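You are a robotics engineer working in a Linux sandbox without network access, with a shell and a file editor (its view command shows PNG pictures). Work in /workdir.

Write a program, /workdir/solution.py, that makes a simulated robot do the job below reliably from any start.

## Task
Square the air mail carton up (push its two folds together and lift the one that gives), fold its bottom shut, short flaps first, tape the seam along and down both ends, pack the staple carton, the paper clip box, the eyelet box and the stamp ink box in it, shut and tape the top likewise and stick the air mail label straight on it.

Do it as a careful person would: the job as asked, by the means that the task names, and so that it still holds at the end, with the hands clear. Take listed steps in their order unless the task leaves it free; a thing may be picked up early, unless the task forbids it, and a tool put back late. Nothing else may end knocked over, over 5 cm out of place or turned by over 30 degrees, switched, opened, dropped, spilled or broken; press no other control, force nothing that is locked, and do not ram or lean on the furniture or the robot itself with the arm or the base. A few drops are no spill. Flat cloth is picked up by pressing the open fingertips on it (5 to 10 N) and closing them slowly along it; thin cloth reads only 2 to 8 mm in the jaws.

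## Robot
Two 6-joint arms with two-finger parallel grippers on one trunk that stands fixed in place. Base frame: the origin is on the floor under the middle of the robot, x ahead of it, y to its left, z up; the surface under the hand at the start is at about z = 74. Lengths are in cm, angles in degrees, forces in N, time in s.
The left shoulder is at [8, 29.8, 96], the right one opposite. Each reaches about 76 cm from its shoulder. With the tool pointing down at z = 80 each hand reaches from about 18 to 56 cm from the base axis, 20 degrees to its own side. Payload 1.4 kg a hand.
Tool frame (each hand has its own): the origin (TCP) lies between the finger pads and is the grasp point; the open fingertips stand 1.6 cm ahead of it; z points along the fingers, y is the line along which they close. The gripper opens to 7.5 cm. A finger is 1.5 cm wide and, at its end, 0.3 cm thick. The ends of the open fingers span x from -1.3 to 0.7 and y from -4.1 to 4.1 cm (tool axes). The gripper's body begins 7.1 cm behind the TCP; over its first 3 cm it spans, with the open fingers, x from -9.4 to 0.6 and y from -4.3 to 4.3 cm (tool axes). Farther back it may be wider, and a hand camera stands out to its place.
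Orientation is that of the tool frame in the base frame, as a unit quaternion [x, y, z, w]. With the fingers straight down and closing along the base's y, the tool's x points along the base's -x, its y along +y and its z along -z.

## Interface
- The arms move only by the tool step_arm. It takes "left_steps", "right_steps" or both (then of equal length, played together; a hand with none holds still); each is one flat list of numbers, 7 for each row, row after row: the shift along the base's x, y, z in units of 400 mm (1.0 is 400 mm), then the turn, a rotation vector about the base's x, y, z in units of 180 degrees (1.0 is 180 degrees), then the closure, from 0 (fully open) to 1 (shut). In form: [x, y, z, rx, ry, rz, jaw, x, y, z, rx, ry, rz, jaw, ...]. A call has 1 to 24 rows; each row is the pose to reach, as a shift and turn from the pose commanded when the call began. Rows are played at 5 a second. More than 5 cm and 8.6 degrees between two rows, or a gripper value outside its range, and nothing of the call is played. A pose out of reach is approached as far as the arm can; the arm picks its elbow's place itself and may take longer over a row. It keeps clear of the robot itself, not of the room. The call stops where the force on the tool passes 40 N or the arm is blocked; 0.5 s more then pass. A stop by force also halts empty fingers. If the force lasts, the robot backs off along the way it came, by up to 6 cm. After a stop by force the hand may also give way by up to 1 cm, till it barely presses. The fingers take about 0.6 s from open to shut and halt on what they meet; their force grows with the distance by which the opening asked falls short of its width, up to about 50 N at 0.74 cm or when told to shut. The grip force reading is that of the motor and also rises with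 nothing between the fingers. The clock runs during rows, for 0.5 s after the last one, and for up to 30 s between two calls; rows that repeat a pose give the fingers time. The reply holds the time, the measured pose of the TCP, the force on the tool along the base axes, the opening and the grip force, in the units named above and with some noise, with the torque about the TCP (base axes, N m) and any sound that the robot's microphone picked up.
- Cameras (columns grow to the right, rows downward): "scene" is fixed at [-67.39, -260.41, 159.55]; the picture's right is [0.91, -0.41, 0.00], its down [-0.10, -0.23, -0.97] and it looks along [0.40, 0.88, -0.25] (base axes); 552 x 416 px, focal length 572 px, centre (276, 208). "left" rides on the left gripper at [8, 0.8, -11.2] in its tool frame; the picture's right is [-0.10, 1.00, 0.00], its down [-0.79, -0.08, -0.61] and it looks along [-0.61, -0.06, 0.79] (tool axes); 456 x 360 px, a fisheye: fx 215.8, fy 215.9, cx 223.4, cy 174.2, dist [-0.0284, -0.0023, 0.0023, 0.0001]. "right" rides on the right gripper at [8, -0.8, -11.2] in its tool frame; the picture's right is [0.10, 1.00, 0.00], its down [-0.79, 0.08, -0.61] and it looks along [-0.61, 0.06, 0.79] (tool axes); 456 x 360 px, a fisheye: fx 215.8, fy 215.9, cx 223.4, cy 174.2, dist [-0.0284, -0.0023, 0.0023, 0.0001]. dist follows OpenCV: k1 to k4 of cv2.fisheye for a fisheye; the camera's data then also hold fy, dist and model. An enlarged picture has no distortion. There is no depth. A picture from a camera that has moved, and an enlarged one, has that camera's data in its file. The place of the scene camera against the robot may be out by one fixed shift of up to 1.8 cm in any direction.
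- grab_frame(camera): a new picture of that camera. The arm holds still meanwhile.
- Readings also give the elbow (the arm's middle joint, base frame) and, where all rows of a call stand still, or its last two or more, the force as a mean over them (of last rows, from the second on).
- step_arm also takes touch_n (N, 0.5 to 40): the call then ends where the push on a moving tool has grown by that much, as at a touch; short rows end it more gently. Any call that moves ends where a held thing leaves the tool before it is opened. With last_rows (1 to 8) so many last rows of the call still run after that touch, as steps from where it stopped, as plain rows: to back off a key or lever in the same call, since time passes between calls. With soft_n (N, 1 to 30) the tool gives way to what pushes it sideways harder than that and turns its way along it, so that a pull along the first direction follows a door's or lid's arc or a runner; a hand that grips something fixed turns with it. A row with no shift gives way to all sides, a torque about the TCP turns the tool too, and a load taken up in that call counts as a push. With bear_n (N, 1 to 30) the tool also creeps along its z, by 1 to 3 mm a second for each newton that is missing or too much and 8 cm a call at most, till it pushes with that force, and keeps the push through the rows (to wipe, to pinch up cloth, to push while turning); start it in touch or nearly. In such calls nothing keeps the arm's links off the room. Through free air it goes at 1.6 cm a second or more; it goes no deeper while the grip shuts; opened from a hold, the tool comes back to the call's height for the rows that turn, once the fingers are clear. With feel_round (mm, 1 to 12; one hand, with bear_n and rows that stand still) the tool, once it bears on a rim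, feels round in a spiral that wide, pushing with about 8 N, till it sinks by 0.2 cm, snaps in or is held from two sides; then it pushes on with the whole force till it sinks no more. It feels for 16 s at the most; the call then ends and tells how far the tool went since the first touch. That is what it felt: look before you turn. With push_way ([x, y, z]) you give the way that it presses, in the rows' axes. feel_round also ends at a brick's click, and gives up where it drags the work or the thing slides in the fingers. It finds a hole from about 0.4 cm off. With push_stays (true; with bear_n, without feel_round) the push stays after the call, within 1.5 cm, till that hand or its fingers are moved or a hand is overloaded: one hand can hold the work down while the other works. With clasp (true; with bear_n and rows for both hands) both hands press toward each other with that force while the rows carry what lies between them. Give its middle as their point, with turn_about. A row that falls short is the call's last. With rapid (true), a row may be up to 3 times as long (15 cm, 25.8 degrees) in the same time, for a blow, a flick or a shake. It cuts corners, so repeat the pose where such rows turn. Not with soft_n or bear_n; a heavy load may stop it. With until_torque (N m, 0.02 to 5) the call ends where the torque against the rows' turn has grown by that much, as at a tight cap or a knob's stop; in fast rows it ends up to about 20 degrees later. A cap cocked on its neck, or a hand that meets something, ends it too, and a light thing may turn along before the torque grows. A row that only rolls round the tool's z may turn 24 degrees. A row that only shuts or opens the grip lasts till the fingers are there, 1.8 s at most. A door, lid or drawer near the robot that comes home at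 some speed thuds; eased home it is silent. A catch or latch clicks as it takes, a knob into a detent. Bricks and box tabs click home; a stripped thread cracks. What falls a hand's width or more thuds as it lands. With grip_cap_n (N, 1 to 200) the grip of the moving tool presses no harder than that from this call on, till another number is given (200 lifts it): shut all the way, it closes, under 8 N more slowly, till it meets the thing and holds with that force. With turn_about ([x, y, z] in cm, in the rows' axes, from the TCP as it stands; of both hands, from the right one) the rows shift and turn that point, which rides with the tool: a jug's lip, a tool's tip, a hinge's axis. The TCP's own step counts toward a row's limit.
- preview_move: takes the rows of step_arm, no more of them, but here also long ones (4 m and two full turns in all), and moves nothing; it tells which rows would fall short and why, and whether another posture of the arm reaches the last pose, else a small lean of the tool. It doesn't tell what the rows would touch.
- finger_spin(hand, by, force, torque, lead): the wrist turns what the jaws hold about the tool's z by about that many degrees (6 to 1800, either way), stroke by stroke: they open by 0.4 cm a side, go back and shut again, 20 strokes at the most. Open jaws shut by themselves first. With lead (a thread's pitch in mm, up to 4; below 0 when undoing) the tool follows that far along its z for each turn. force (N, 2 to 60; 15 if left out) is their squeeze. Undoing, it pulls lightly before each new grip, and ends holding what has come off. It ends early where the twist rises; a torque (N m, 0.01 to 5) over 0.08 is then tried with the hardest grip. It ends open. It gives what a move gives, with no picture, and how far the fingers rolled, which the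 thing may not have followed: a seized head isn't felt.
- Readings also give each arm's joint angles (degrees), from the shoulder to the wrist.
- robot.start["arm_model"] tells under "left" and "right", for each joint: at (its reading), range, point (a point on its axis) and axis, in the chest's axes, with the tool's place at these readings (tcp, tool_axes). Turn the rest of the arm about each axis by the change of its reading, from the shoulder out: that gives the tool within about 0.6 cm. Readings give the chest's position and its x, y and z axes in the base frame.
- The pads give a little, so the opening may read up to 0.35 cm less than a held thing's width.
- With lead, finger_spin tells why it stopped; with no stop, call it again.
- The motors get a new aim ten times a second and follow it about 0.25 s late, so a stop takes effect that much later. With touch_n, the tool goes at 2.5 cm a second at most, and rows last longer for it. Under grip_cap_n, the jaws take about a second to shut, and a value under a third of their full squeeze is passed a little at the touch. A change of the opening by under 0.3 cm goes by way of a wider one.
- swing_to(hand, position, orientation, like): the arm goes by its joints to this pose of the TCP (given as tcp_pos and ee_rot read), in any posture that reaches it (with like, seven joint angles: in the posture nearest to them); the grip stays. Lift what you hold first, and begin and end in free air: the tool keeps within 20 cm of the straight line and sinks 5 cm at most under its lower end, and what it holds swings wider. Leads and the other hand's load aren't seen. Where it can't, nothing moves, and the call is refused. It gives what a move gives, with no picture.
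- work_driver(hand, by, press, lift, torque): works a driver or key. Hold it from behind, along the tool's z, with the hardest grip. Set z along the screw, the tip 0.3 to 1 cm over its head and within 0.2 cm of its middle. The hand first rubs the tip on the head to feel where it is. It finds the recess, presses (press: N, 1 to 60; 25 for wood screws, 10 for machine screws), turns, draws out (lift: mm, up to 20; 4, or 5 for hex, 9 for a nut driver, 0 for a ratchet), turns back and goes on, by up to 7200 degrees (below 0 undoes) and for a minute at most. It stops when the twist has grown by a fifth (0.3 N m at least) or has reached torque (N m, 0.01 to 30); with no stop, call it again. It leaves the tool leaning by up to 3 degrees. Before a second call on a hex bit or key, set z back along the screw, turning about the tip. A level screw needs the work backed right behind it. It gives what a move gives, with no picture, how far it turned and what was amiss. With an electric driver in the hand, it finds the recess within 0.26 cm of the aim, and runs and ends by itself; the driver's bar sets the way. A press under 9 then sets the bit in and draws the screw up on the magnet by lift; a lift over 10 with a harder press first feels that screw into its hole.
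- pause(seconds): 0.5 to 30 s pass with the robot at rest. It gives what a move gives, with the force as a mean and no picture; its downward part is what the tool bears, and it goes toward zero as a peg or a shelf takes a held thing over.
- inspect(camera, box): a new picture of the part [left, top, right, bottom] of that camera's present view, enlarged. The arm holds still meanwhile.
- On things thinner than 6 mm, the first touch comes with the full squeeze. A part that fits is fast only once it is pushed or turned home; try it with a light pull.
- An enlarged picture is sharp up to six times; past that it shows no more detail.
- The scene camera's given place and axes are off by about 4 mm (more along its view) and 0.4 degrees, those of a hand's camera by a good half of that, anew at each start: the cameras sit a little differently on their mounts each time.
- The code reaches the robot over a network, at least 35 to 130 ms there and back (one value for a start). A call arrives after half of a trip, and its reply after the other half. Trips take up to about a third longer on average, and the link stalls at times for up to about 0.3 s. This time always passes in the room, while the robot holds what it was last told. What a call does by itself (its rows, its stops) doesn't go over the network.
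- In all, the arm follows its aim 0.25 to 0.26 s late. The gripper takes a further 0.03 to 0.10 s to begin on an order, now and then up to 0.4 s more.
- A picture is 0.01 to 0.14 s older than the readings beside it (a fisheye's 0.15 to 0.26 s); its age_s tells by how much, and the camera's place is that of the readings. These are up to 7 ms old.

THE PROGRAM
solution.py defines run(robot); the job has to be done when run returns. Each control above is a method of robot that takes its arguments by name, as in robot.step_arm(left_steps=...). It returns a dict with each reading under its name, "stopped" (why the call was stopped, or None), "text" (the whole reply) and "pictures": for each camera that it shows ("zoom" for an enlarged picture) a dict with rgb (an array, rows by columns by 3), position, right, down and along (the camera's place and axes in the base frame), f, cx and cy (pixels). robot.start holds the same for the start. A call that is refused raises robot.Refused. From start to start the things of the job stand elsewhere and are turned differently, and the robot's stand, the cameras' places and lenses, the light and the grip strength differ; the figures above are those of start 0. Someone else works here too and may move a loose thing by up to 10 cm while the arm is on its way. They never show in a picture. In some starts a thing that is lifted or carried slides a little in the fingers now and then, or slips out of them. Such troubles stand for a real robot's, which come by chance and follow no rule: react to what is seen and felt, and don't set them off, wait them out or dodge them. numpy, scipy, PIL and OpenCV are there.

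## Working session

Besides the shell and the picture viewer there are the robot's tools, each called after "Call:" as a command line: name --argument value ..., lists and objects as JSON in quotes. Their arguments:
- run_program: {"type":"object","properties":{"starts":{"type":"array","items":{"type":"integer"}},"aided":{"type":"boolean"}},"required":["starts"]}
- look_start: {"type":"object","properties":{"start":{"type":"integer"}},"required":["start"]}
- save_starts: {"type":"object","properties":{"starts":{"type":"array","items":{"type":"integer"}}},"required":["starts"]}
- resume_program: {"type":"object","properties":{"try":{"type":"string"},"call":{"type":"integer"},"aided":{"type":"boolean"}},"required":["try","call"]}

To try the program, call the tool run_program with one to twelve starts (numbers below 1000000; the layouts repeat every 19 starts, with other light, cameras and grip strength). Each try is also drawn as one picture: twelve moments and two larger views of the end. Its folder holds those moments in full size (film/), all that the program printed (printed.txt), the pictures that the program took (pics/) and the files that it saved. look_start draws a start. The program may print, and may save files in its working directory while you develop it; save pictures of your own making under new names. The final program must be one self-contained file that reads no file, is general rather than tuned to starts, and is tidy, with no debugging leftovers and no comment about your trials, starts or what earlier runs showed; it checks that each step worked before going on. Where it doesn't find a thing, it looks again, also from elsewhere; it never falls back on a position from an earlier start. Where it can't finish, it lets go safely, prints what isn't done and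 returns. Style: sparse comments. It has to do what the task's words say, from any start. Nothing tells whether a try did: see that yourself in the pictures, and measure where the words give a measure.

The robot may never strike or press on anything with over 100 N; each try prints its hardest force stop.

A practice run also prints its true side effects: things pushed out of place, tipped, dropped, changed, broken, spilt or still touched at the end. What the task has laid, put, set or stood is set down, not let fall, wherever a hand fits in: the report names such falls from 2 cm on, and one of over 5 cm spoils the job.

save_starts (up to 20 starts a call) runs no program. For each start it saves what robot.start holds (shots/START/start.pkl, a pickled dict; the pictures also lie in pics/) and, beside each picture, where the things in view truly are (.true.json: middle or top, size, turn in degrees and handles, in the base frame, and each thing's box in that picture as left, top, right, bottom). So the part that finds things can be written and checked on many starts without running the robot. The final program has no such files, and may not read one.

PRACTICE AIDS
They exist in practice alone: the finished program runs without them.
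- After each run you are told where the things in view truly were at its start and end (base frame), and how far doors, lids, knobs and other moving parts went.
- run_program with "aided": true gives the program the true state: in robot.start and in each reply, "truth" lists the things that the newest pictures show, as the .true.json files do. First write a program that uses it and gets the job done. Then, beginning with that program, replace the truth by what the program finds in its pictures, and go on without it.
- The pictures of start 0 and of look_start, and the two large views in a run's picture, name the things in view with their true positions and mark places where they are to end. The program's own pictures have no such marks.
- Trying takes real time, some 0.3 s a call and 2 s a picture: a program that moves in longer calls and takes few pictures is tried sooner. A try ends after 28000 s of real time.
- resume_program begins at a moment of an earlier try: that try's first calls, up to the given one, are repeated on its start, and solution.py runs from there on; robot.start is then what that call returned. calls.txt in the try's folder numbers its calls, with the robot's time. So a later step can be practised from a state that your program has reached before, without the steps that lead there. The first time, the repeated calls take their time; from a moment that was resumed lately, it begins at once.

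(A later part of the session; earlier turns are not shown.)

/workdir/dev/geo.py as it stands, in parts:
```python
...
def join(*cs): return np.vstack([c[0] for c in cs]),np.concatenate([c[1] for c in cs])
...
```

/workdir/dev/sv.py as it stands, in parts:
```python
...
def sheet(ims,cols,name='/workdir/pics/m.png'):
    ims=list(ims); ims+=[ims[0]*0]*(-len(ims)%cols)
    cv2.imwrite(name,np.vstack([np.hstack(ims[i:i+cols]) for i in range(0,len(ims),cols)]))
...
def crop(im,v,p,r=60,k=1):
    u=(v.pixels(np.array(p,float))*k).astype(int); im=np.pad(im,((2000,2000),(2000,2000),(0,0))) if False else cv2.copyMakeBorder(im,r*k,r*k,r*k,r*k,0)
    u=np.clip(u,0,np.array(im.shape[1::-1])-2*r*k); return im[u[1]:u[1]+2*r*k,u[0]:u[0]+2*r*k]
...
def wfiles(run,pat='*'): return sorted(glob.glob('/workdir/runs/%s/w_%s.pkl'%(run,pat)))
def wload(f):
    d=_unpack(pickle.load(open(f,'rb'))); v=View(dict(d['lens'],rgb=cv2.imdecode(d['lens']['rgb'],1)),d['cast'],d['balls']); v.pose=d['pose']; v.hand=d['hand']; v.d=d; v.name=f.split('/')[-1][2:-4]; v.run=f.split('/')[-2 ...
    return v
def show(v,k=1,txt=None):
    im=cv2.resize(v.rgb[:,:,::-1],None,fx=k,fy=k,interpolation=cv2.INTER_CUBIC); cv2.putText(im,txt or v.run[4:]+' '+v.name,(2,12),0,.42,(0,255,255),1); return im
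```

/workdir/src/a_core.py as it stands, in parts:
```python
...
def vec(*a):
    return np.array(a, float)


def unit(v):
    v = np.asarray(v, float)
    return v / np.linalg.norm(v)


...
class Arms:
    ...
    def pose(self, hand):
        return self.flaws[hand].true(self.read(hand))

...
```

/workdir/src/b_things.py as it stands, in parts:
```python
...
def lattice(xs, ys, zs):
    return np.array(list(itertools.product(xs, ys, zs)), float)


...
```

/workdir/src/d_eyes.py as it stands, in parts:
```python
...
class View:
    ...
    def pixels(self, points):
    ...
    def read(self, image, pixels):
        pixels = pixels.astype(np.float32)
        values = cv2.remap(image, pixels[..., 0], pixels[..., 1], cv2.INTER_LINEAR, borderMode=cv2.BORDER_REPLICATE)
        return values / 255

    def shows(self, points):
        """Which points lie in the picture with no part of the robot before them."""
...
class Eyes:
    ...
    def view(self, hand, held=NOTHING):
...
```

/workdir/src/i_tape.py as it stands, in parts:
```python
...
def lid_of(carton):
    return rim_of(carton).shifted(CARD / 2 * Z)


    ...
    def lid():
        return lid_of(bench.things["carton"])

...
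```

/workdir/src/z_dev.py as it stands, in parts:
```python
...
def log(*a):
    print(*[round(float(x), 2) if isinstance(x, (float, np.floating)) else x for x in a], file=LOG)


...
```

```bash
cd /workdir; cat src/i_tape.py; cat dev/sv.py; ls runs/051_start63 | grep -E "^(w_|s_)" | tr '\n' ' ' | cut -c1-3000
```

```text
# ---------------------------------------------------------------- taping

UPENDED = np.column_stack([-Z, -X, Y])
WALL, ROLLER, TAIL, STEEP = 12.15, 1.4, 4.7, 50

# The roller's place along the seam and over the lid, the gun's tilt, and its push along the seam and upward.
BEFORE_WALL = (-15, 5, 5)
FIRST_WALL = ((-14.3, 2, 0), (-14.3, -4, 0), (-WALL, -4, 0), (-WALL, -4, 0, 6), (-WALL, -0.6, 0, 6), (-WALL, 0.4, 0, 2),
              (-12.4, 2.9, 0), (-9.5, 3.2, 5), (-9.5, ROLLER, 8), (-9.5, ROLLER, 8, 0, -6), (-2, ROLLER, 10, 0, -6))
LAST_WALL = ((9.5, ROLLER, 15, 0, -6), (10.5, 1.8, 18), (13, 1.8, 26), (13, -1.6, STEEP), (WALL, -1.6, STEEP, -6),
             (WALL, -TAIL, STEEP, -6))
CUT = ((WALL, -TAIL, 36, -4), (WALL, -TAIL, 31, -4), (WALL, 0.8 - TAIL, 30, -4), (WALL, 1.6 - TAIL, 28, -4), (WALL, 2.4 - TAIL, 26, -4))
AWAY = ((15, -5.5, 40), (16, 4, 22), (5, 7, 10))


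def lid_of(carton):
    return rim_of(carton).shifted(CARD / 2 * Z)


def rolling(lid, grip, along, up, tilt, push=0.0, lift=0.0):
    return lid @ Pose((along, 0, up), rot(Y, tilt) @ UPENDED) @ grip, lid.R @ vec(push, 0, lift)


def straddling(lid, up, force=0.0):
    """The open left fingertips on both long flaps, near the seam's last end."""
    return tip(lid @ (6.5, 0, up), leaning(heading(lid.R[:, 0]), 42)), -force * Z


def pinning(lid, up, force=0.0):
    """The shut left fingertips on the lid, beside the gun's way."""
    return tip(lid @ (7, -5.6, up), leaning(heading(lid.R[:, 0]) - 45, 55, -45)), -force * Z


def taping_place(bench):
    """Where on the table, and how turned, the carton leaves both arms most room for taping."""
    height, held = lid_of(bench.things["carton"]).p[2], placed(BACKWARD.inv(), GUN_BALLS)
    obstacles, best = bench.room.obstacles(("carton", "gun", "table")), (None, -np.inf)

    def rooms(lid):
        for left, keys in ((straddling(lid, 0)[0], FIRST_WALL[1::9]), (pinning(lid, 0)[0], LAST_WALL[::5] + CUT[1:2])):
            yield margin("left", left) / 8
            for key in keys:
                pose = rolling(lid, BACKWARD, *key)[0]
                balls = np.vstack([arm_balls("right", pose, 2), placed(pose, held)])
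                yield from (margin("right", pose) / 8, clear_of(balls[6:], obstacles), apart(balls, arm_balls("left", left, 3)))
        for h in HANDS:
            pose = herding(h, lid, 3)[0]
            yield from (margin(h, pose) / 5, clear_of(arm_balls(h, pose, OPEN)[6:], obstacles))

    for x, y, yaw in lattice(bench.spot[0] + vec(0, -2, -4, -6), (2, 0, 4, -2, -4), (140, 136, 144, 148)):
        if x >= bench.near + 10:
            lid, least = Pose((x, y, height), rot(Z, yaw)), 3.0
            for room in rooms(lid):
                least = min(least, room)
                if least < best[1] + 0.1:
                    break
            else:
                best = lid, least
    return best[0]


def seat_in_hand(bench):
    """The right hand's grip on the gun as the roll's outline shows it; None if the gun has slid or turned too far."""
    def seat(shape):
        return Pose(shape[:3], rot(Y, shape[3])) @ BACKWARD.inv()

    hand, views = bench.arms.pose("right"), bench.views(["right"], hiding=())
    roll = Thing(lambda shape: TAPE_ROLL.at(seat(shape)).boxes(), TAPE_ROLL.colours, 0.7)
    fit = max((Fit([roll.at(hand, (0, 0, 0, pivot))], [(0,) * 6 + (1.5, 0.2, 0.5, 12)], views, FROM_AFAR)
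               for pivot in (0, -20, 20, -40)), key=lambda fit: fit.share)
    grip = seat(fit.thing.shape).inv() if fit.sure else BACKWARD
    bench.room.held["right"] = placed(grip.inv(), GUN_BALLS)
    if not grip.near(BACKWARD, 3, 10):
        return None
    return BACKWARD.toward(grip, np.interp(grip.inv().gap(BACKWARD.inv())[0], (1, 2), (0.5, 1)))


def roll_strip(bench, grip):
    """Holds the flaps down and rolls one strip up the first wall, along the seam and down the last."""
    arms = bench.arms

    def lid():
        return lid_of(bench.things["carton"])

    def roll(keys, **options):
        return arms.go("right", [rolling(lid(), grip, *key) for key in keys], hold=1, **options)

    def hold_down():
        arms.go("left", straddling(lid(), 5), speed=10)
        for up, force, opening in ((2.4, 10, OPEN), (1.5, 11, 5), (0.6, 11, 3.2)):
            arms.go("left", straddling(lid(), up, force), speed=4, opening=opening, hold=1)

    def pin():
        arms.go("left", [arms.want["left"], straddling(lid(), 5)], speed=5)
        arms.go("left", pinning(lid(), 3), opening=0)
        arms.go("left", [pinning(lid(), 0.4), pinning(lid(), 0.4, 10)], speed=3, hold=1)

    arms.point["right"], arms.load["right"] = grip.inv().p, (GUN_WEIGHT * Z, grip.inv() @ GUN_MIDDLE)
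    if not bench.hover("carton", lambda: {"left": straddling(lid(), 9)[0]}, OPEN, LOOSE):
        return False
    hold_down()
    note_flaps(bench, LONG, 89)
    bench.see("carton", bench.views(["left"]), (1, 1, 0, 0, 0, 3), 0)
    if not (roll(FIRST_WALL[:2], speed=8) or roll(FIRST_WALL[2:], speed=3)):
        pin()
        if not (roll(LAST_WALL[:1], speed=4) or roll(LAST_WALL[1:], speed=3, spin=15)):
            for key in CUT:
                if roll([key], speed=4, spin=15) or "snap" in arms.last["text"]:
                    break
            roll(AWAY, speed=8)
    arms.go("left", [arms.want["left"], arms.want["left"].shifted(6 * Z)], speed=8)
    return True


def lay_tape(bench):
    for _ in range(4):
        draw_gun(bench)
        bench.room.travel(left=stance("left", *LOOKOUTS[0]), speed=15, spin=30,
                          right=rolling(lid_of(bench.things["carton"]), BACKWARD, *BEFORE_WALL)[0])
        bench.arms.wait(1)
        grip = holds(bench, "right", HANDLE) and seat_in_hand(bench)
        rolled = grip and roll_strip(bench, grip)
        bench.room.travel(left=HOME["left"])
        lay_gun(bench, bench.gun_park, grip or BACKWARD)
        if rolled:
            return
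        herd(bench, taping_place(bench))
    raise Failed("the tape gun does not stay in the hand")


def taped(bench):
    """Whether the tape's deeper colour shows all along the seam and down both ends."""
    views, lid = bench.look_from(LOOKOUTS[0]), lid_of(bench.things["carton"])
    spots = [(vec(x, 0, 0), Z) for x in range(-9, 10, 3)] + [(vec(10.9 * side, 0, -2.2), side * X) for side in (-1, 1)]

    def warmth(view, points):
        red, _, blue = np.log(view.read(view.rgb, view.pixels(points)[None])[0].T + 0.025)
        return np.median(red - blue)

    def contrast(view, spot, normal):
        points = lid @ (spot + lattice((0,), (-1, 0, 1, -5.4, -4.7, -4, 4, 4.7, 5.4), (0,)))
        seen = unit(view.pose.p - points[1]) @ lid.R @ normal > 0.15 and view.shows(points[:3]).all()
        return warmth(view, points[:3]) - warmth(view, points[3:]) if seen else 0

    return all(max(contrast(view, *spot) for view in views) > 0.17 for spot in spots)


def tape_shut(bench):
    for _ in range(3):
        herd(bench, taping_place(bench))
        lay_tape(bench)
        shut = check_flaps(bench, LONG).min() > 78
        herd(bench)
        if shut and taped(bench):
            return
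    raise Failed("the tape does not hold the seam")
import sys,glob,pickle,time
for f in sorted(glob.glob('/workdir/src/[a-y]*.py')): exec(compile(open(f).read(),f,'exec'))
np.set_printoptions(precision=2,suppress=True,linewidth=220)
def true_things(T):
    out={}
    t=T['inside']; y=t['yaw']
    R=np.column_stack([flat(y+180),Z,flat(y+90)])
    out['carton']=CARTON.at(Pose(vec(*t['top'][:2],74.38+7)+4.5*flat(y+90),R),[T['left wall']['now']]+[0]*8)
    t=T['blue tape gun']; R=rot(Z,t['yaw']); out['gun']=GUN.at(Pose(vec(*t['centre'])+R@vec(14.25,-5.3,0),R))
    t=T['air mail label']; out['label']=LABEL.at(Pose(t['centre'],rot(Z,t['yaw']+90)))
    for n in BOXES:
        if n in T: t=T[n]; out[n]=small_box(n).at(Pose((*t['centre'][:2],74),rot(Z,t['yaw'])))
    return out
class Bot:
    def __init__(s,start): s.start=start
def load(k):
    d=pickle.load(open(glob.glob('/workdir/runs/04[34]_start%d/survey.pkl'%(k+19))[0],'rb'))
    A=Arms(Bot(d['start'])); E=Eyes(A); views=[]
    for v in d['views']:
        pic=dict(v['pic']); pic['rgb']=cv2.imdecode(pic['rgb'],1); h=v['hand']
        w=View(pic,E.casts[h]); w.hand,w.tool,w.others,w.fingers=h,w.pose@E.mounts[h].inv(),v['others'],v['fingers']
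        views.append(E.righted(w))
    return A,E,views,d
def draw(v,things,reach=4,k=2):
    im=cv2.resize(v.rgb.astype(np.uint8)[:,:,::-1],None,fx=k,fy=k,interpolation=cv2.INTER_CUBIC)
    for t in things:
        w,l,P,o=v.outline(t.colours,t.boxes(),4)
        if not len(w): continue
        e=v.edges(t.colours[w],P,o,reach)
        for p,x in zip(v.pixels(P),e): cv2.circle(im,tuple(int(a) for a in ((p+.5)*k-.5)*16),16,(0,255,0) if abs(x)<1.2 else (255,0,255) if np.isnan(x) else (0,0,255) if x>99 else (0,255,255),-1,cv2.LINE_AA,4)
    return im
def sheet(ims,cols,name='/workdir/pics/m.png'):
    ims=list(ims); ims+=[ims[0]*0]*(-len(ims)%cols)
    cv2.imwrite(name,np.vstack([np.hstack(ims[i:i+cols]) for i in range(0,len(ims),cols)]))
def load2(k):
    A,E,V,d=load(k); th,fl=pickle.load(open('/workdir/dev/sv/sv%d.pkl'%k,'rb')); A.flaws={h:Flaws(h,fl[h]) for h in HANDS}
    return A,E,[E.righted(v) for v in V],d,{n:(Pose(p,R),s) for n,p,R,s in th}
PAL={"table":(120,80,40),"card":(90,150,200),"orange":(0,120,255),"yellow":(0,255,255),"green":(0,200,0),"purple":(200,0,150),"red":(0,0,255),"blue":(255,0,0),"white":(255,255,255),"black":(30,30,30)}
def classes(v):
    im=np.full(v.rgb.shape,128,np.uint8)
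    for n,c in PAL.items(): im[v.masks[n]>0]=c
    return im
def crop(im,v,p,r=60,k=1):
    u=(v.pixels(np.array(p,float))*k).astype(int); im=np.pad(im,((2000,2000),(2000,2000),(0,0))) if False else cv2.copyMakeBorder(im,r*k,r*k,r*k,r*k,0)
    u=np.clip(u,0,np.array(im.shape[1::-1])-2*r*k); return im[u[1]:u[1]+2*r*k,u[0]:u[0]+2*r*k]
def _unpack(o):
    if isinstance(o,tuple) and o and isinstance(o[0],str):
        if o[0]=="__pose__": return Pose(o[1],o[2])
        if o[0]=="__flaws__": return Flaws(o[1],o[2])
        if o[0]=="__thing__": return (FLAT_CARTON if o[3]=="carton" and o[2][0]<20 else {"carton":CARTON,"gun":GUN,"label":LABEL,"poster":POSTER,**{n:small_box(n) for n in BOXES}}[o[3]]).at(_unpack(o[1]),o[2])
    if isinstance(o,dict): return {k:_unpack(v) for k,v in o.items()}
    if isinstance(o,(list,tuple)): return type(o)(_unpack(v) for v in o)
    return o
def wfiles(run,pat='*'): return sorted(glob.glob('/workdir/runs/%s/w_%s.pkl'%(run,pat)))
def wload(f):
    d=_unpack(pickle.load(open(f,'rb'))); v=View(dict(d['lens'],rgb=cv2.imdecode(d['lens']['rgb'],1)),d['cast'],d['balls']); v.pose=d['pose']; v.hand=d['hand']; v.d=d; v.name=f.split('/')[-1][2:-4]; v.run=f.split('/')[-2]
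    return v
def show(v,k=1,txt=None):
    im=cv2.resize(v.rgb[:,:,::-1],None,fx=k,fy=k,interpolation=cv2.INTER_CUBIC); cv2.putText(im,txt or v.run[4:]+' '+v.name,(2,12),0,.42,(0,255,255),1); return im
s_295_step5.png w_029_take_gun_r.pkl w_041_lay_gun_r.pkl w_044_take_box_l.pkl w_056_put_aside_l.pkl w_058_take_box_l.pkl w_070_put_aside_l.pkl w_072_take_box_l.pkl w_084_put_aside_l.pkl w_086_slide_flat_l.pkl w_087_slide_flat_r.pkl w_091_slide_flat_l.pkl w_092_slide_flat_r.pkl w_094_open_flat_l.pkl w_095_open_flat_r.pkl w_110_spy_seek_l.pkl w_111_spy_seek_r.pkl w_113_turn_over_l.pkl w_114_turn_over_r.pkl w_116_spy_seek_l.pkl w_117_spy_seek_r.pkl w_124_spy_seek_l.pkl w_125_spy_seek_r.pkl w_127_reach_carton_l.pkl w_128_reach_carton_r.pkl w_134_check_flaps_l.pkl w_135_check_flaps_r.pkl w_137_reach_carton_l.pkl w_138_reach_carton_r.pkl w_144_check_flaps_l.pkl w_145_check_flaps_r.pkl w_147_check_flaps_l.pkl w_148_check_flaps_r.pkl w_150_herd_l.pkl w_151_herd_r.pkl w_158_herd_l.pkl w_159_herd_r.pkl w_162_take_gun_r.pkl w_172_seat_in_hand_r.pkl w_174_roll_strip_l.pkl w_175_roll_strip_r.pkl w_180_roll_strip_l.pkl w_202_lay_gun_r.pkl w_207_check_flaps_l.pkl w_208_check_flaps_r.pkl w_210_herd_l.pkl w_211_herd_r.pkl w_218_herd_l.pkl w_219_herd_r.pkl w_221_taped_l.pkl w_222_taped_r.pkl w_224_herd_l.pkl w_225_herd_r.pkl w_232_herd_l.pkl w_233_herd_r.pkl w_236_take_gun_r.pkl w_246_seat_in_hand_r.pkl w_248_roll_strip_l.pkl w_249_roll_strip_r.pkl w_254_roll_strip_l.pkl w_276_lay_gun_r.pkl w_279_check_flaps_l.pkl w_280_check_flaps_r.pkl w_282_herd_l.pkl w_283_herd_r.pkl w_290_herd_l.pkl w_291_herd_r.pkl w_293_taped_l.pkl w_294_taped_r.pkl w_297_turn_over_l.pkl w_298_turn_over_r.pkl w_304_spy_seek_l.pkl w_305_spy_seek_r.pkl w_307_turn_over_l.pkl w_308_turn_over_r.pkl w_314_spy_seek_l.pkl w_315_spy_seek_r.pkl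 w_318_take_box_l.pkl w_326_put_in_l.pkl w_327_put_in_r.pkl w_328_sits_well_l.pkl w_334_put_in_l.pkl w_338_take_box_l.pkl w_340_spy_seek_l.pkl w_341_spy_seek_r.pkl w_344_take_box_l.pkl w_352_put_in_l.pkl w_353_put_in_r.pkl w_354_sits_well_l.pkl w_360_put_in_l.pkl w_364_take_box_l.pkl w_372_put_in_l.pkl w_373_put_in_r.pkl w_374_sits_well_l.pkl w_380_put_in_l.pkl w_384_take_box_l.pkl w_391_put_in_l.pkl w_392_put_in_r.pkl w_394_spy_seek_r.pkl w_395_sits_well_l.pkl w_401_put_in_l.pkl w_403_reach_carton_l.pkl w_404_reach_carton_r.pkl w_410_reach_carton_l.pkl w_411_reach_carton_r.pkl w_417_check_flaps_l.pkl w_418_check_flaps_r.pkl w_420_reach_carton_l.pkl w_421_reach_carton_r.pkl w_427_check_flaps_l.pkl w_428_check_flaps_r.pkl w_430_herd_l.pkl w_431_herd_r.pkl w_438_herd_l.pkl w_439_herd_r.pkl w_441_spy_seek_l.pkl w_442_spy_seek_r.pkl w_445_take_gun_r.pkl w_454_seat_in_hand_r.pkl w_456_roll_strip_l.pkl w_457_roll_strip_r.pkl w_462_roll_strip_l.pkl w_484_lay_gun_r.pkl w_489_check_flaps_l.pkl w_490_check_flaps_r.pkl w_492_herd_l.pkl w_493_herd_r.pkl w_500_herd_l.pkl w_501_herd_r.pkl w_503_taped_l.pkl w_504_taped_r.pkl w_506_herd_l.pkl w_507_herd_r.pkl w_514_herd_l.pkl w_515_herd_r.pkl w_517_spy_seek_l.pkl w_518_spy_seek_r.pkl w_521_take_gun_r.pkl w_530_seat_in_hand_r.pkl w_532_roll_strip_l.pkl w_533_roll_strip_r.pkl w_538_roll_strip_l.pkl w_560_lay_gun_r.pkl w_565_chec
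```

View /workdir/runs/051_start63/film.png

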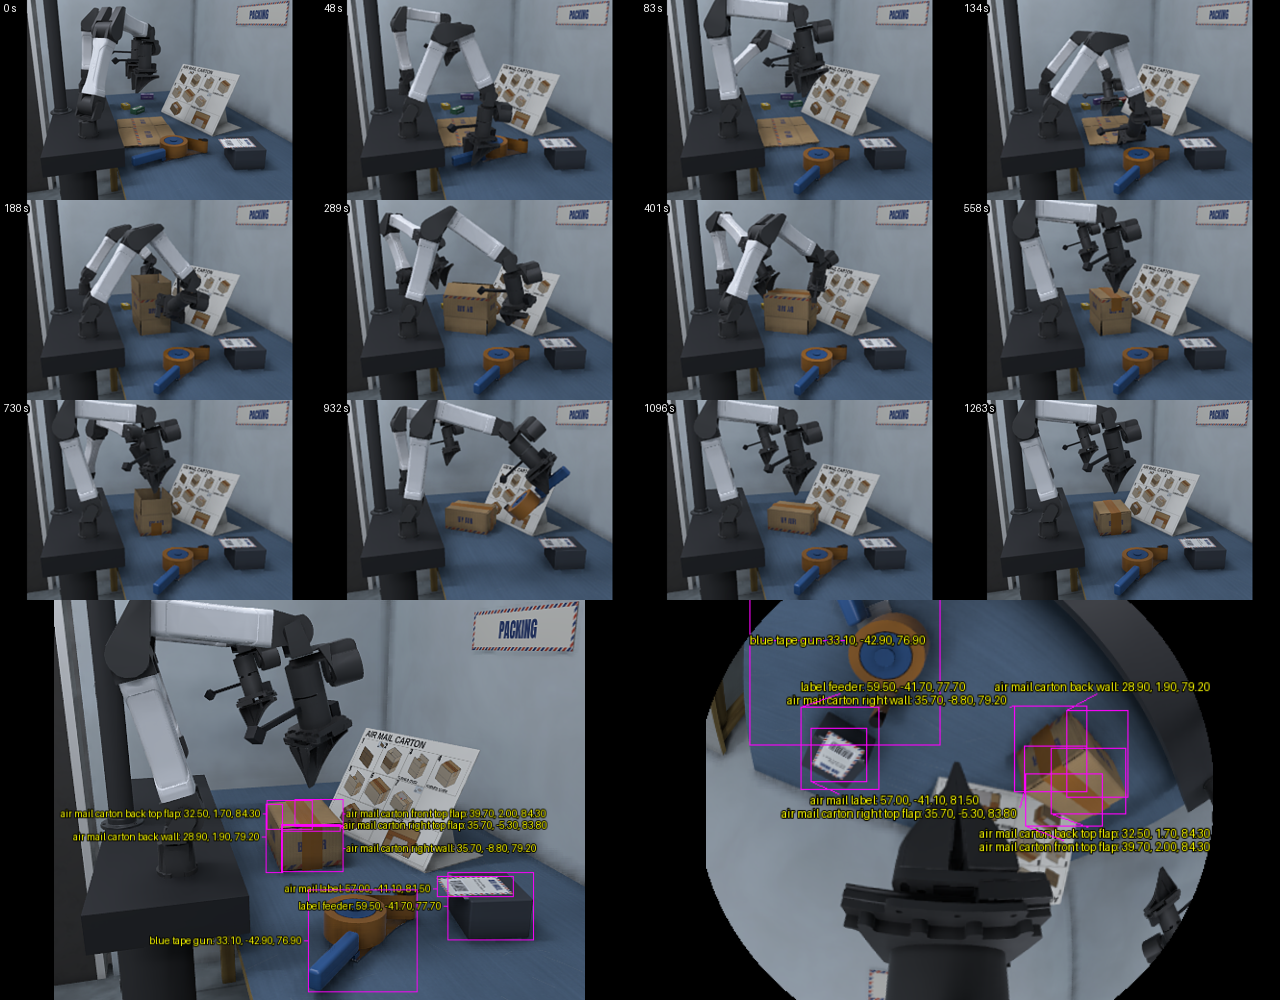

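```bash
cd /workdir; cat > /tmp/t1.py <<'E'
exec(open('/workdir/dev/sv.py').read())
def vals(views,lid):
    spots = [(vec(x, 0, 0), Z) for x in range(-9, 10, 3)] + [(vec(10.9 * side, 0, -2.2), side * X) for side in (-1, 1)]
    def warmth(view, points):
        red, _, blue = np.log(view.read(view.rgb, view.pixels(points)[None])[0].T + 0.025)
        return np.median(red - blue)
    def contrast(view, spot, normal):
        points = lid @ (spot + lattice((0,), (-1, 0, 1, -5.4, -4.7, -4, 4, 4.7, 5.4), (0,)))
        seen = unit(view.pose.p - points[1]) @ lid.R @ normal > 0.15 and view.shows(points[:3]).all()
        return warmth(view, points[:3]) - warmth(view, points[3:]) if seen else np.nan
    return np.array([[contrast(v,*s) for s in spots] for v in views])
ims=[]
for s in (60,62,69,72,58,61,63,66,73,75,76,78):
    L=wfiles('051_start%d'%s,'*taped_l'); R=wfiles('051_start%d'%s,'*taped_r')
    for l,r in zip(L,R):
        V=[wload(l),wload(r)]; lid=lid_of(V[0].d['things']['carton'])
        c=vals(V,lid); print(s,V[0].name[:3],np.nanmax(c,0))
        if s==63:
            print(c)
            for v in V:
                im=show(v,1); ims.append(crop(cv2.resize(im,None,fx=2,fy=2,interpolation=cv2.INTER_CUBIC),v,lid.p,70,2))
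sheet(ims,5)
E
python3 /tmp/t1.py 2>&1 | grep -v Warn
```

```text
60 246 [0.59 0.5  0.47 0.46 0.4  0.43 0.46 0.74 0.74]
60 460 [0.62 0.6  0.56 0.6  0.56 0.52 0.56 0.63 0.62]
62 215 [0.5  0.43 0.43 0.44 0.45 0.48 0.51 0.63 0.62]
62 413 [0.59 0.63 0.57 0.57 0.57 0.57 0.6  0.49 0.5 ]
69 214 [0.5  0.48 0.44 0.42 0.45 0.44 0.5  0.77 0.68]
69 409 [0.62 0.58 0.56 0.55 0.55 0.53 0.58 0.56 0.49]
72 211 [0.51 0.44 0.39 0.41 0.38 0.39 0.45 0.73 0.67]
72 414 [0.59 0.59 0.56 0.53 0.54 0.49 0.56 0.63 0.53]
58 185 [0.48 0.47 0.44 0.39 0.41 0.44 0.5  0.66 0.7 ]
58 398 [0.58 0.54 0.56 0.54 0.55 0.54 0.58 0.56 0.51]
61 182 [0.5  0.5  0.47 0.5  0.46 0.48 0.52 0.81 0.71]
61 383 [0.61 0.59 0.59 0.55 0.55 0.57 0.61 0.56 0.46]
63 221 [0.59 0.5  0.47 0.41 0.43 0.47 0.56 0.77 0.01]
[[0.32 0.37 0.38 0.39 0.43 0.47 0.56  nan 0.01]
 [0.59 0.5  0.47 0.41 0.41 0.45 0.42 0.77  nan]]
63 293 [0.59 0.51 0.45 0.42 0.44 0.46 0.56 0.74 0.66]
[[0.37 0.35 0.37 0.39 0.42 0.46 0.56  nan 0.66]
 [0.59 0.51 0.45 0.42 0.44 0.42 0.46 0.74  nan]]
63 503 [ 0.64  0.62  0.59  0.57  0.55  0.53  0.59  0.61 -0.  ]
[[ 0.59  0.47  0.49  0.52  0.51  0.53  0.56   nan -0.  ]
 [ 0.64  0.62  0.59  0.57  0.55  0.53  0.59  0.61   nan]]
63 579 [0.65 0.61 0.58 0.55 0.53 0.55 0.6  0.61 0.01]
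[[0.53 0.5  0.5  0.52 0.53 0.55 0.56  nan 0.01]
 [0.65 0.61 0.58 0.55 0.52 0.51 0.6  0.61  nan]]
63 655 [0.64 0.62 0.58 0.55 0.54 0.55 0.61 0.59 0.01]
[[0.57 0.5  0.53 0.53 0.54 0.55 0.61  nan 0.01]
 [0.64 0.62 0.58 0.55 0.54 0.49 0.61 0.59  nan]]
66 238 [0.56 0.53 0.52 0.45 0.43 0.43 0.55 0.71 0.75]
66 447 [0.64 0.61 0.6  0.58 0.58 0.53 0.58 0.61 0.48]
73 223 [0.49 0.52 0.45 0.45 0.42 0.41 0.45 0.76 0.68]
73 446 [0.61 0.58 0.56 0.53 0.53 0.52 0.56 0.58 0.42]
75 281 [0.56 0.57 0.54 0.48 0.51 0.53 0.52 0.66 0.62]
75 517 [0.64 0.63 0.6  0.61 0.6  0.61 0.6  0.58 0.41]
76 216 [0.59 0.52 0.47 0.47 0.41 0.43 0.49 0.65 0.62]
76 433 [0.61 0.61 0.59 0.59 0.57 0.53 0.58 0.47 0.48]
78 216 [0.51 0.47 0.44 0.48 0.42 0.45 0.49 0.74 0.77]
78 440 [0.66 0.61 0.6  0.5  0.53 0.55 0.54 0.65 0.54]
```

View /workdir/pics/m.png

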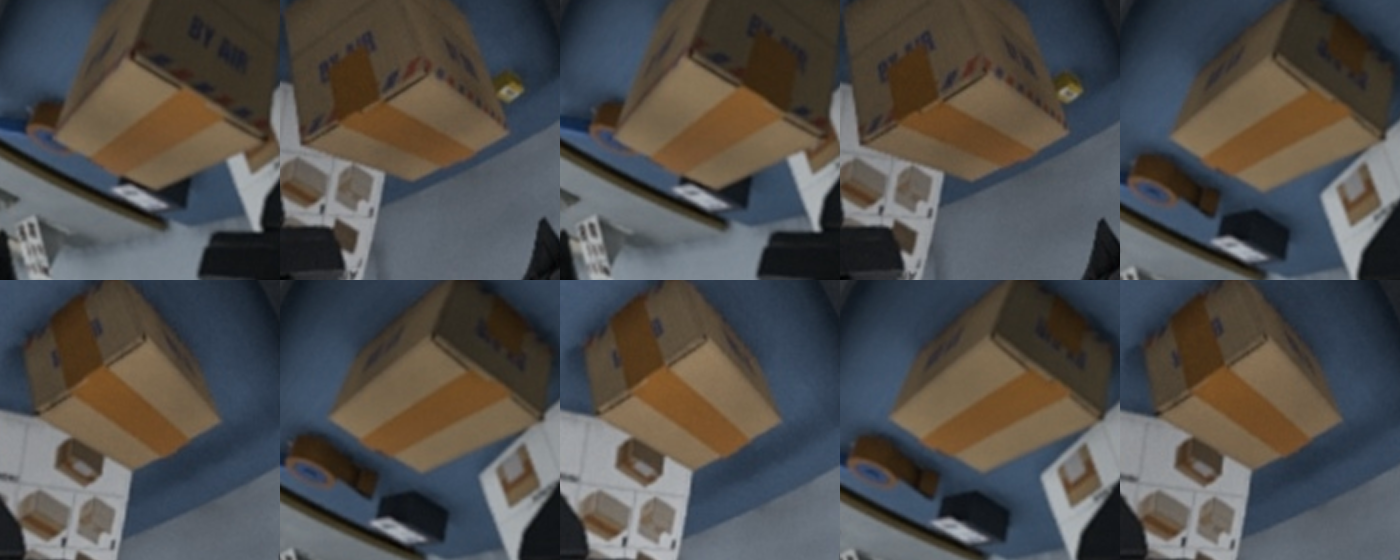

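```bash
cd /workdir; grep -n "roll_strip\|roll:\|heard\|SEAT\|pin:" runs/051_start63/log.txt | sed -n 1,70p | cut -c1-170 | sed 's/  [a-z][a-z]=.*//' | grep -v "~"; grep "^near" runs/051_start63/log.txt
```

```text
153:SEAT 0.96/75 (0.2 0.0 -0.2 -2.8) used (0.0 -0.4 -0.1)(-1.4 -0.0 0.1) true (0.0 -0.4 -0.7)(0.9 1.0 0.6)
161:[181] roll:1 | r (51.1 -6.2 107.2) e(-0.1 0.1 0.2) F(-0 1 -4) w2.2
162:   [182] heard: rip, rip
163:   [184] heard: rip, rip, rip
164:[184] roll:1 | r (38.4 2.2 112.5) e(0.3 -0.2 -0.2) F(2 -0 1) w2.2
165:[185] pin:1 | l (29.9 5.0 96.3) e(-0.1 -0.0 -0.1) F(-1 0 -1) w3.2
166:[186] pin:2 | l (32.6 10.0 94.3) e(-0.1 0.1 -0.1) F(-2 -0 -1) w0.0
167:[187] pin:3 | l (32.7 10.0 91.8) e(0.0 0.1 0.0) F(-1 -0 11) w0.0
168:   [188] heard: rip, rip, rip
169:[188] roll:1 | r (27.4 9.6 112.4) e(0.3 -0.2 -0.2) F(1 -1 1) w2.2
171:[191] roll:1 | r (16.0 17.2 106.2) e(0.0 0.0 0.0) F(0 -0 -3) w2.2
172:[192] roll_strip:33 | l (32.6 9.9 97.8) e(-0.1 0.0 0.0) F(0 -0 -1) w0.0
174:   [194] heard: snap
214:SEAT 0.95/76 (0.2 0.0 -0.2 -1.7) used (0.0 -0.2 -0.1)(-0.9 -0.0 0.1) true (0.0 -0.3 -0.6)(0.7 1.2 -1.2)
222:[255] roll:1 | r (52.3 -6.5 107.3) e(0.1 -0.1 0.2) F(-0 1 -3) w2.2
223:   [256] heard: rip, rip
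224:   [257] heard: rip
225:   [258] heard: rip, rip
226:[258] roll:1 | r (39.4 2.1 112.4) e(0.3 -0.2 -0.3) F(2 0 2) w2.2
227:[259] pin:1 | l (30.9 4.9 96.3) e(-0.0 0.0 -0.1) F(0 -0 -1) w3.2
228:[260] pin:2 | l (33.6 9.8 94.4) e(-0.0 0.0 0.0) F(-2 0 -0) w0.0
229:[261] pin:3 | l (33.7 9.9 91.8) e(0.0 0.1 0.0) F(0 0 12) w0.0
230:   [262] heard: rip, rip, rip
231:[262] roll:1 | r (28.5 9.3 112.3) e(0.4 -0.3 -0.3) F(0 -1 1) w2.2
232:   [264] heard: rip, rip
233:[264] roll:1 | r (17.8 16.4 101.6) e(1.0 -0.7 -0.1) r(-2 -2 -3) F(-3 2 -2) w2.2
234:   [265] heard: snap
235:[265] roll:1 | r (20.8 14.4 104.3) e(0.7 -0.5 -0.2) F(-2 2 -5) w2.2
236:[266] roll:1 | r (33.5 6.2 118.5) e(0.2 0.0 0.2) F(0 1 -6) w2.2
237:[267] roll_strip:33 | l (33.5 9.8 97.7) e(-0.1 0.0 -0.1) F(-0 0 -1) w0.0
396:SEAT 0.95/73 (0.2 0.0 0.2 1.1) used (0.0 0.1 -0.1)(0.5 0.0 -0.0) true (0.3 -0.2 -0.5)(0.8 0.7 1.0)
404:[463] roll:1 | r (50.6 -7.4 100.3) e(0.1 -0.1 0.1) F(0 1 -3) w2.2
405:   [464] heard: rip, rip
406:   [465] heard: rip
407:   [466] heard: rip, rip
408:[466] roll:1 | r (38.6 2.3 105.6) e(0.2 -0.3 -0.3) F(2 -0 1) w2.2
409:[467] pin:1 | l (30.6 6.2 89.6) e(-0.0 0.1 0.0) F(-0 1 -0) w3.2
410:[468] pin:2 | l (33.8 10.8 87.6) e(0.1 0.0 0.1) F(-2 0 -0) w0.0
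411:[469] pin:3 | l (33.8 10.9 84.9) e(0.1 0.2 -0.1) F(1 -1 12) w0.0
412:   [470] heard: rip, rip, rip, rip
413:[470] roll:1 | r (28.4 10.6 105.5) e(0.3 -0.3 -0.3) F(-1 -1 0) w2.2
415:[473] roll:1 | r (17.5 19.4 99.1) e(0.0 0.0 0.0) F(0 -2 -4) w2.2
416:[474] roll_strip:33 | l (33.5 10.8 91.0) e(-0.2 0.1 0.0) F(-1 -0 -3) w0.0
418:   [476] heard: snap
460:SEAT 0.96/75 (0.2 0.1 -0.3 -4.1) used (0.0 -0.6 -0.1)(-2.2 0.0 0.2) true (0.1 -0.4 -0.5)(0.9 1.4 -0.5)
468:[539] roll:1 | r (51.7 -7.2 100.4) e(-0.1 0.0 0.2) F(0 -0 -3) w2.2
469:   [540] heard: rip, rip
470:   [541] heard: rip
471:   [542] heard: rip, rip
472:[542] roll:1 | r (39.4 1.9 105.5) e(0.3 -0.3 -0.3) F(1 0 3) w2.2
473:[543] pin:1 | l (31.0 5.1 89.5) e(-0.0 -0.0 -0.0) F(1 0 -1) w3.2
474:[544] pin:2 | l (34.1 9.9 87.6) e(0.1 0.0 0.1) F(-1 -0 -1) w0.0
475:[545] pin:3 | l (33.9 10.1 84.9) e(-0.1 0.2 -0.1) F(-0 -0 11) w0.0
476:   [546] heard: rip, rip, rip, rip
477:[546] roll:1 | r (28.8 9.8 105.4) e(0.3 -0.3 -0.3) F(0 -3 0) w2.2
479:[549] roll:1 | r (17.4 18.3 99.0) e(0.0 0.0 0.0) F(0 -1 -3) w2.2
480:[550] roll_strip:33 | l (33.9 9.9 91.0) e(-0.1 0.0 0.0) F(-0 0 -2) w0.0
482:   [552] heard: snap
524:SEAT 0.95/74 (0.2 0.0 -0.3 -3.6) used (0.0 -0.4 -0.1)(-1.8 -0.0 0.2) true (0.1 -0.1 -0.6)(1.1 1.2 2.0)
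532:[615] roll:1 | r (51.9 -7.5 100.2) e(-0.0 -0.1 0.0) F(1 0 -4) w2.2
533:   [616] heard: rip, rip
534:   [617] heard: rip
535:   [618] heard: rip, rip
536:[618] roll:1 | r (39.5 1.5 105.6) e(0.3 -0.4 -0.3) F(2 0 3) w2.2
537:[619] pin:1 | l (31.1 4.8 89.5) e(-0.0 -0.0 -0.0) F(0 0 -1) w3.2
near 15.0 ends 71.0 -70.0 spot [35.64  2.   74.  ]
```

```bash
cd /workdir; cat > dev/tp.py <<'E'
import sys,re,glob
for d in sorted(glob.glob('/workdir/runs/%s'%sys.argv[1])):
    out=[];cur=None
    for l in open(d+'/log.txt'):
        if l.startswith('SEAT'): cur=[]; out.append(cur); snd=''
        if cur is None: continue
        if 'heard' in l: snd+=''.join(w[0] for w in re.findall(r'rip|snap|thud|click',l))
        if re.match(r'\[\d+\] roll:',l): cur.append(snd or '-'); snd=''
        if l.startswith('TAPED'): cur.append(l.split()[1][0]); cur=None
    print(d.split('/')[-1],' || '.join(' '.join(c) for c in out))
E
python3 dev/tp.py '051*'
```

```text
051_start58 - rrrrr rrr r rs - T || - rrrrr rrr rr s - T
051_start60 - rrrr rrr rr s - T || - rrrrr rrr rr srs - T
051_start61 - rrrrr rrr rr s - T || - rrrrr rrr rr srsrs - T
051_start62 - rrrrr rrr rr s - T || - rrrrr rrrr rr srsrs - T
051_start63 - rrrrr rrr - F || - rrrrr rrr rr s - T || - rrrrr rrrr - F || - rrrrr rrrr - F || - rrrrr rrrr - F
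051_start66 - rrrrr rrr rr s - T || - rrrrr rrr rr rs - T
051_start69 - rrrrr rrr r rs - T || - rrrrr rrr rr srs - T
051_start72 - rrrrr rrr rr s - T || - rrrrr rrr rr s - T
051_start73 - rrrrr rrr rr s - T || - rrrrr rrr rrr srs - T
051_start75  ||  || - rrrrr rrr rr s - T || - rrrrr rrr rr s - T
051_start76 - rrrrr rrr rr s - T || - rrrrr rrr rr s - T
051_start78 - rrrrr rrr rr s - T || - rrrrr rrr rr srs - T
```

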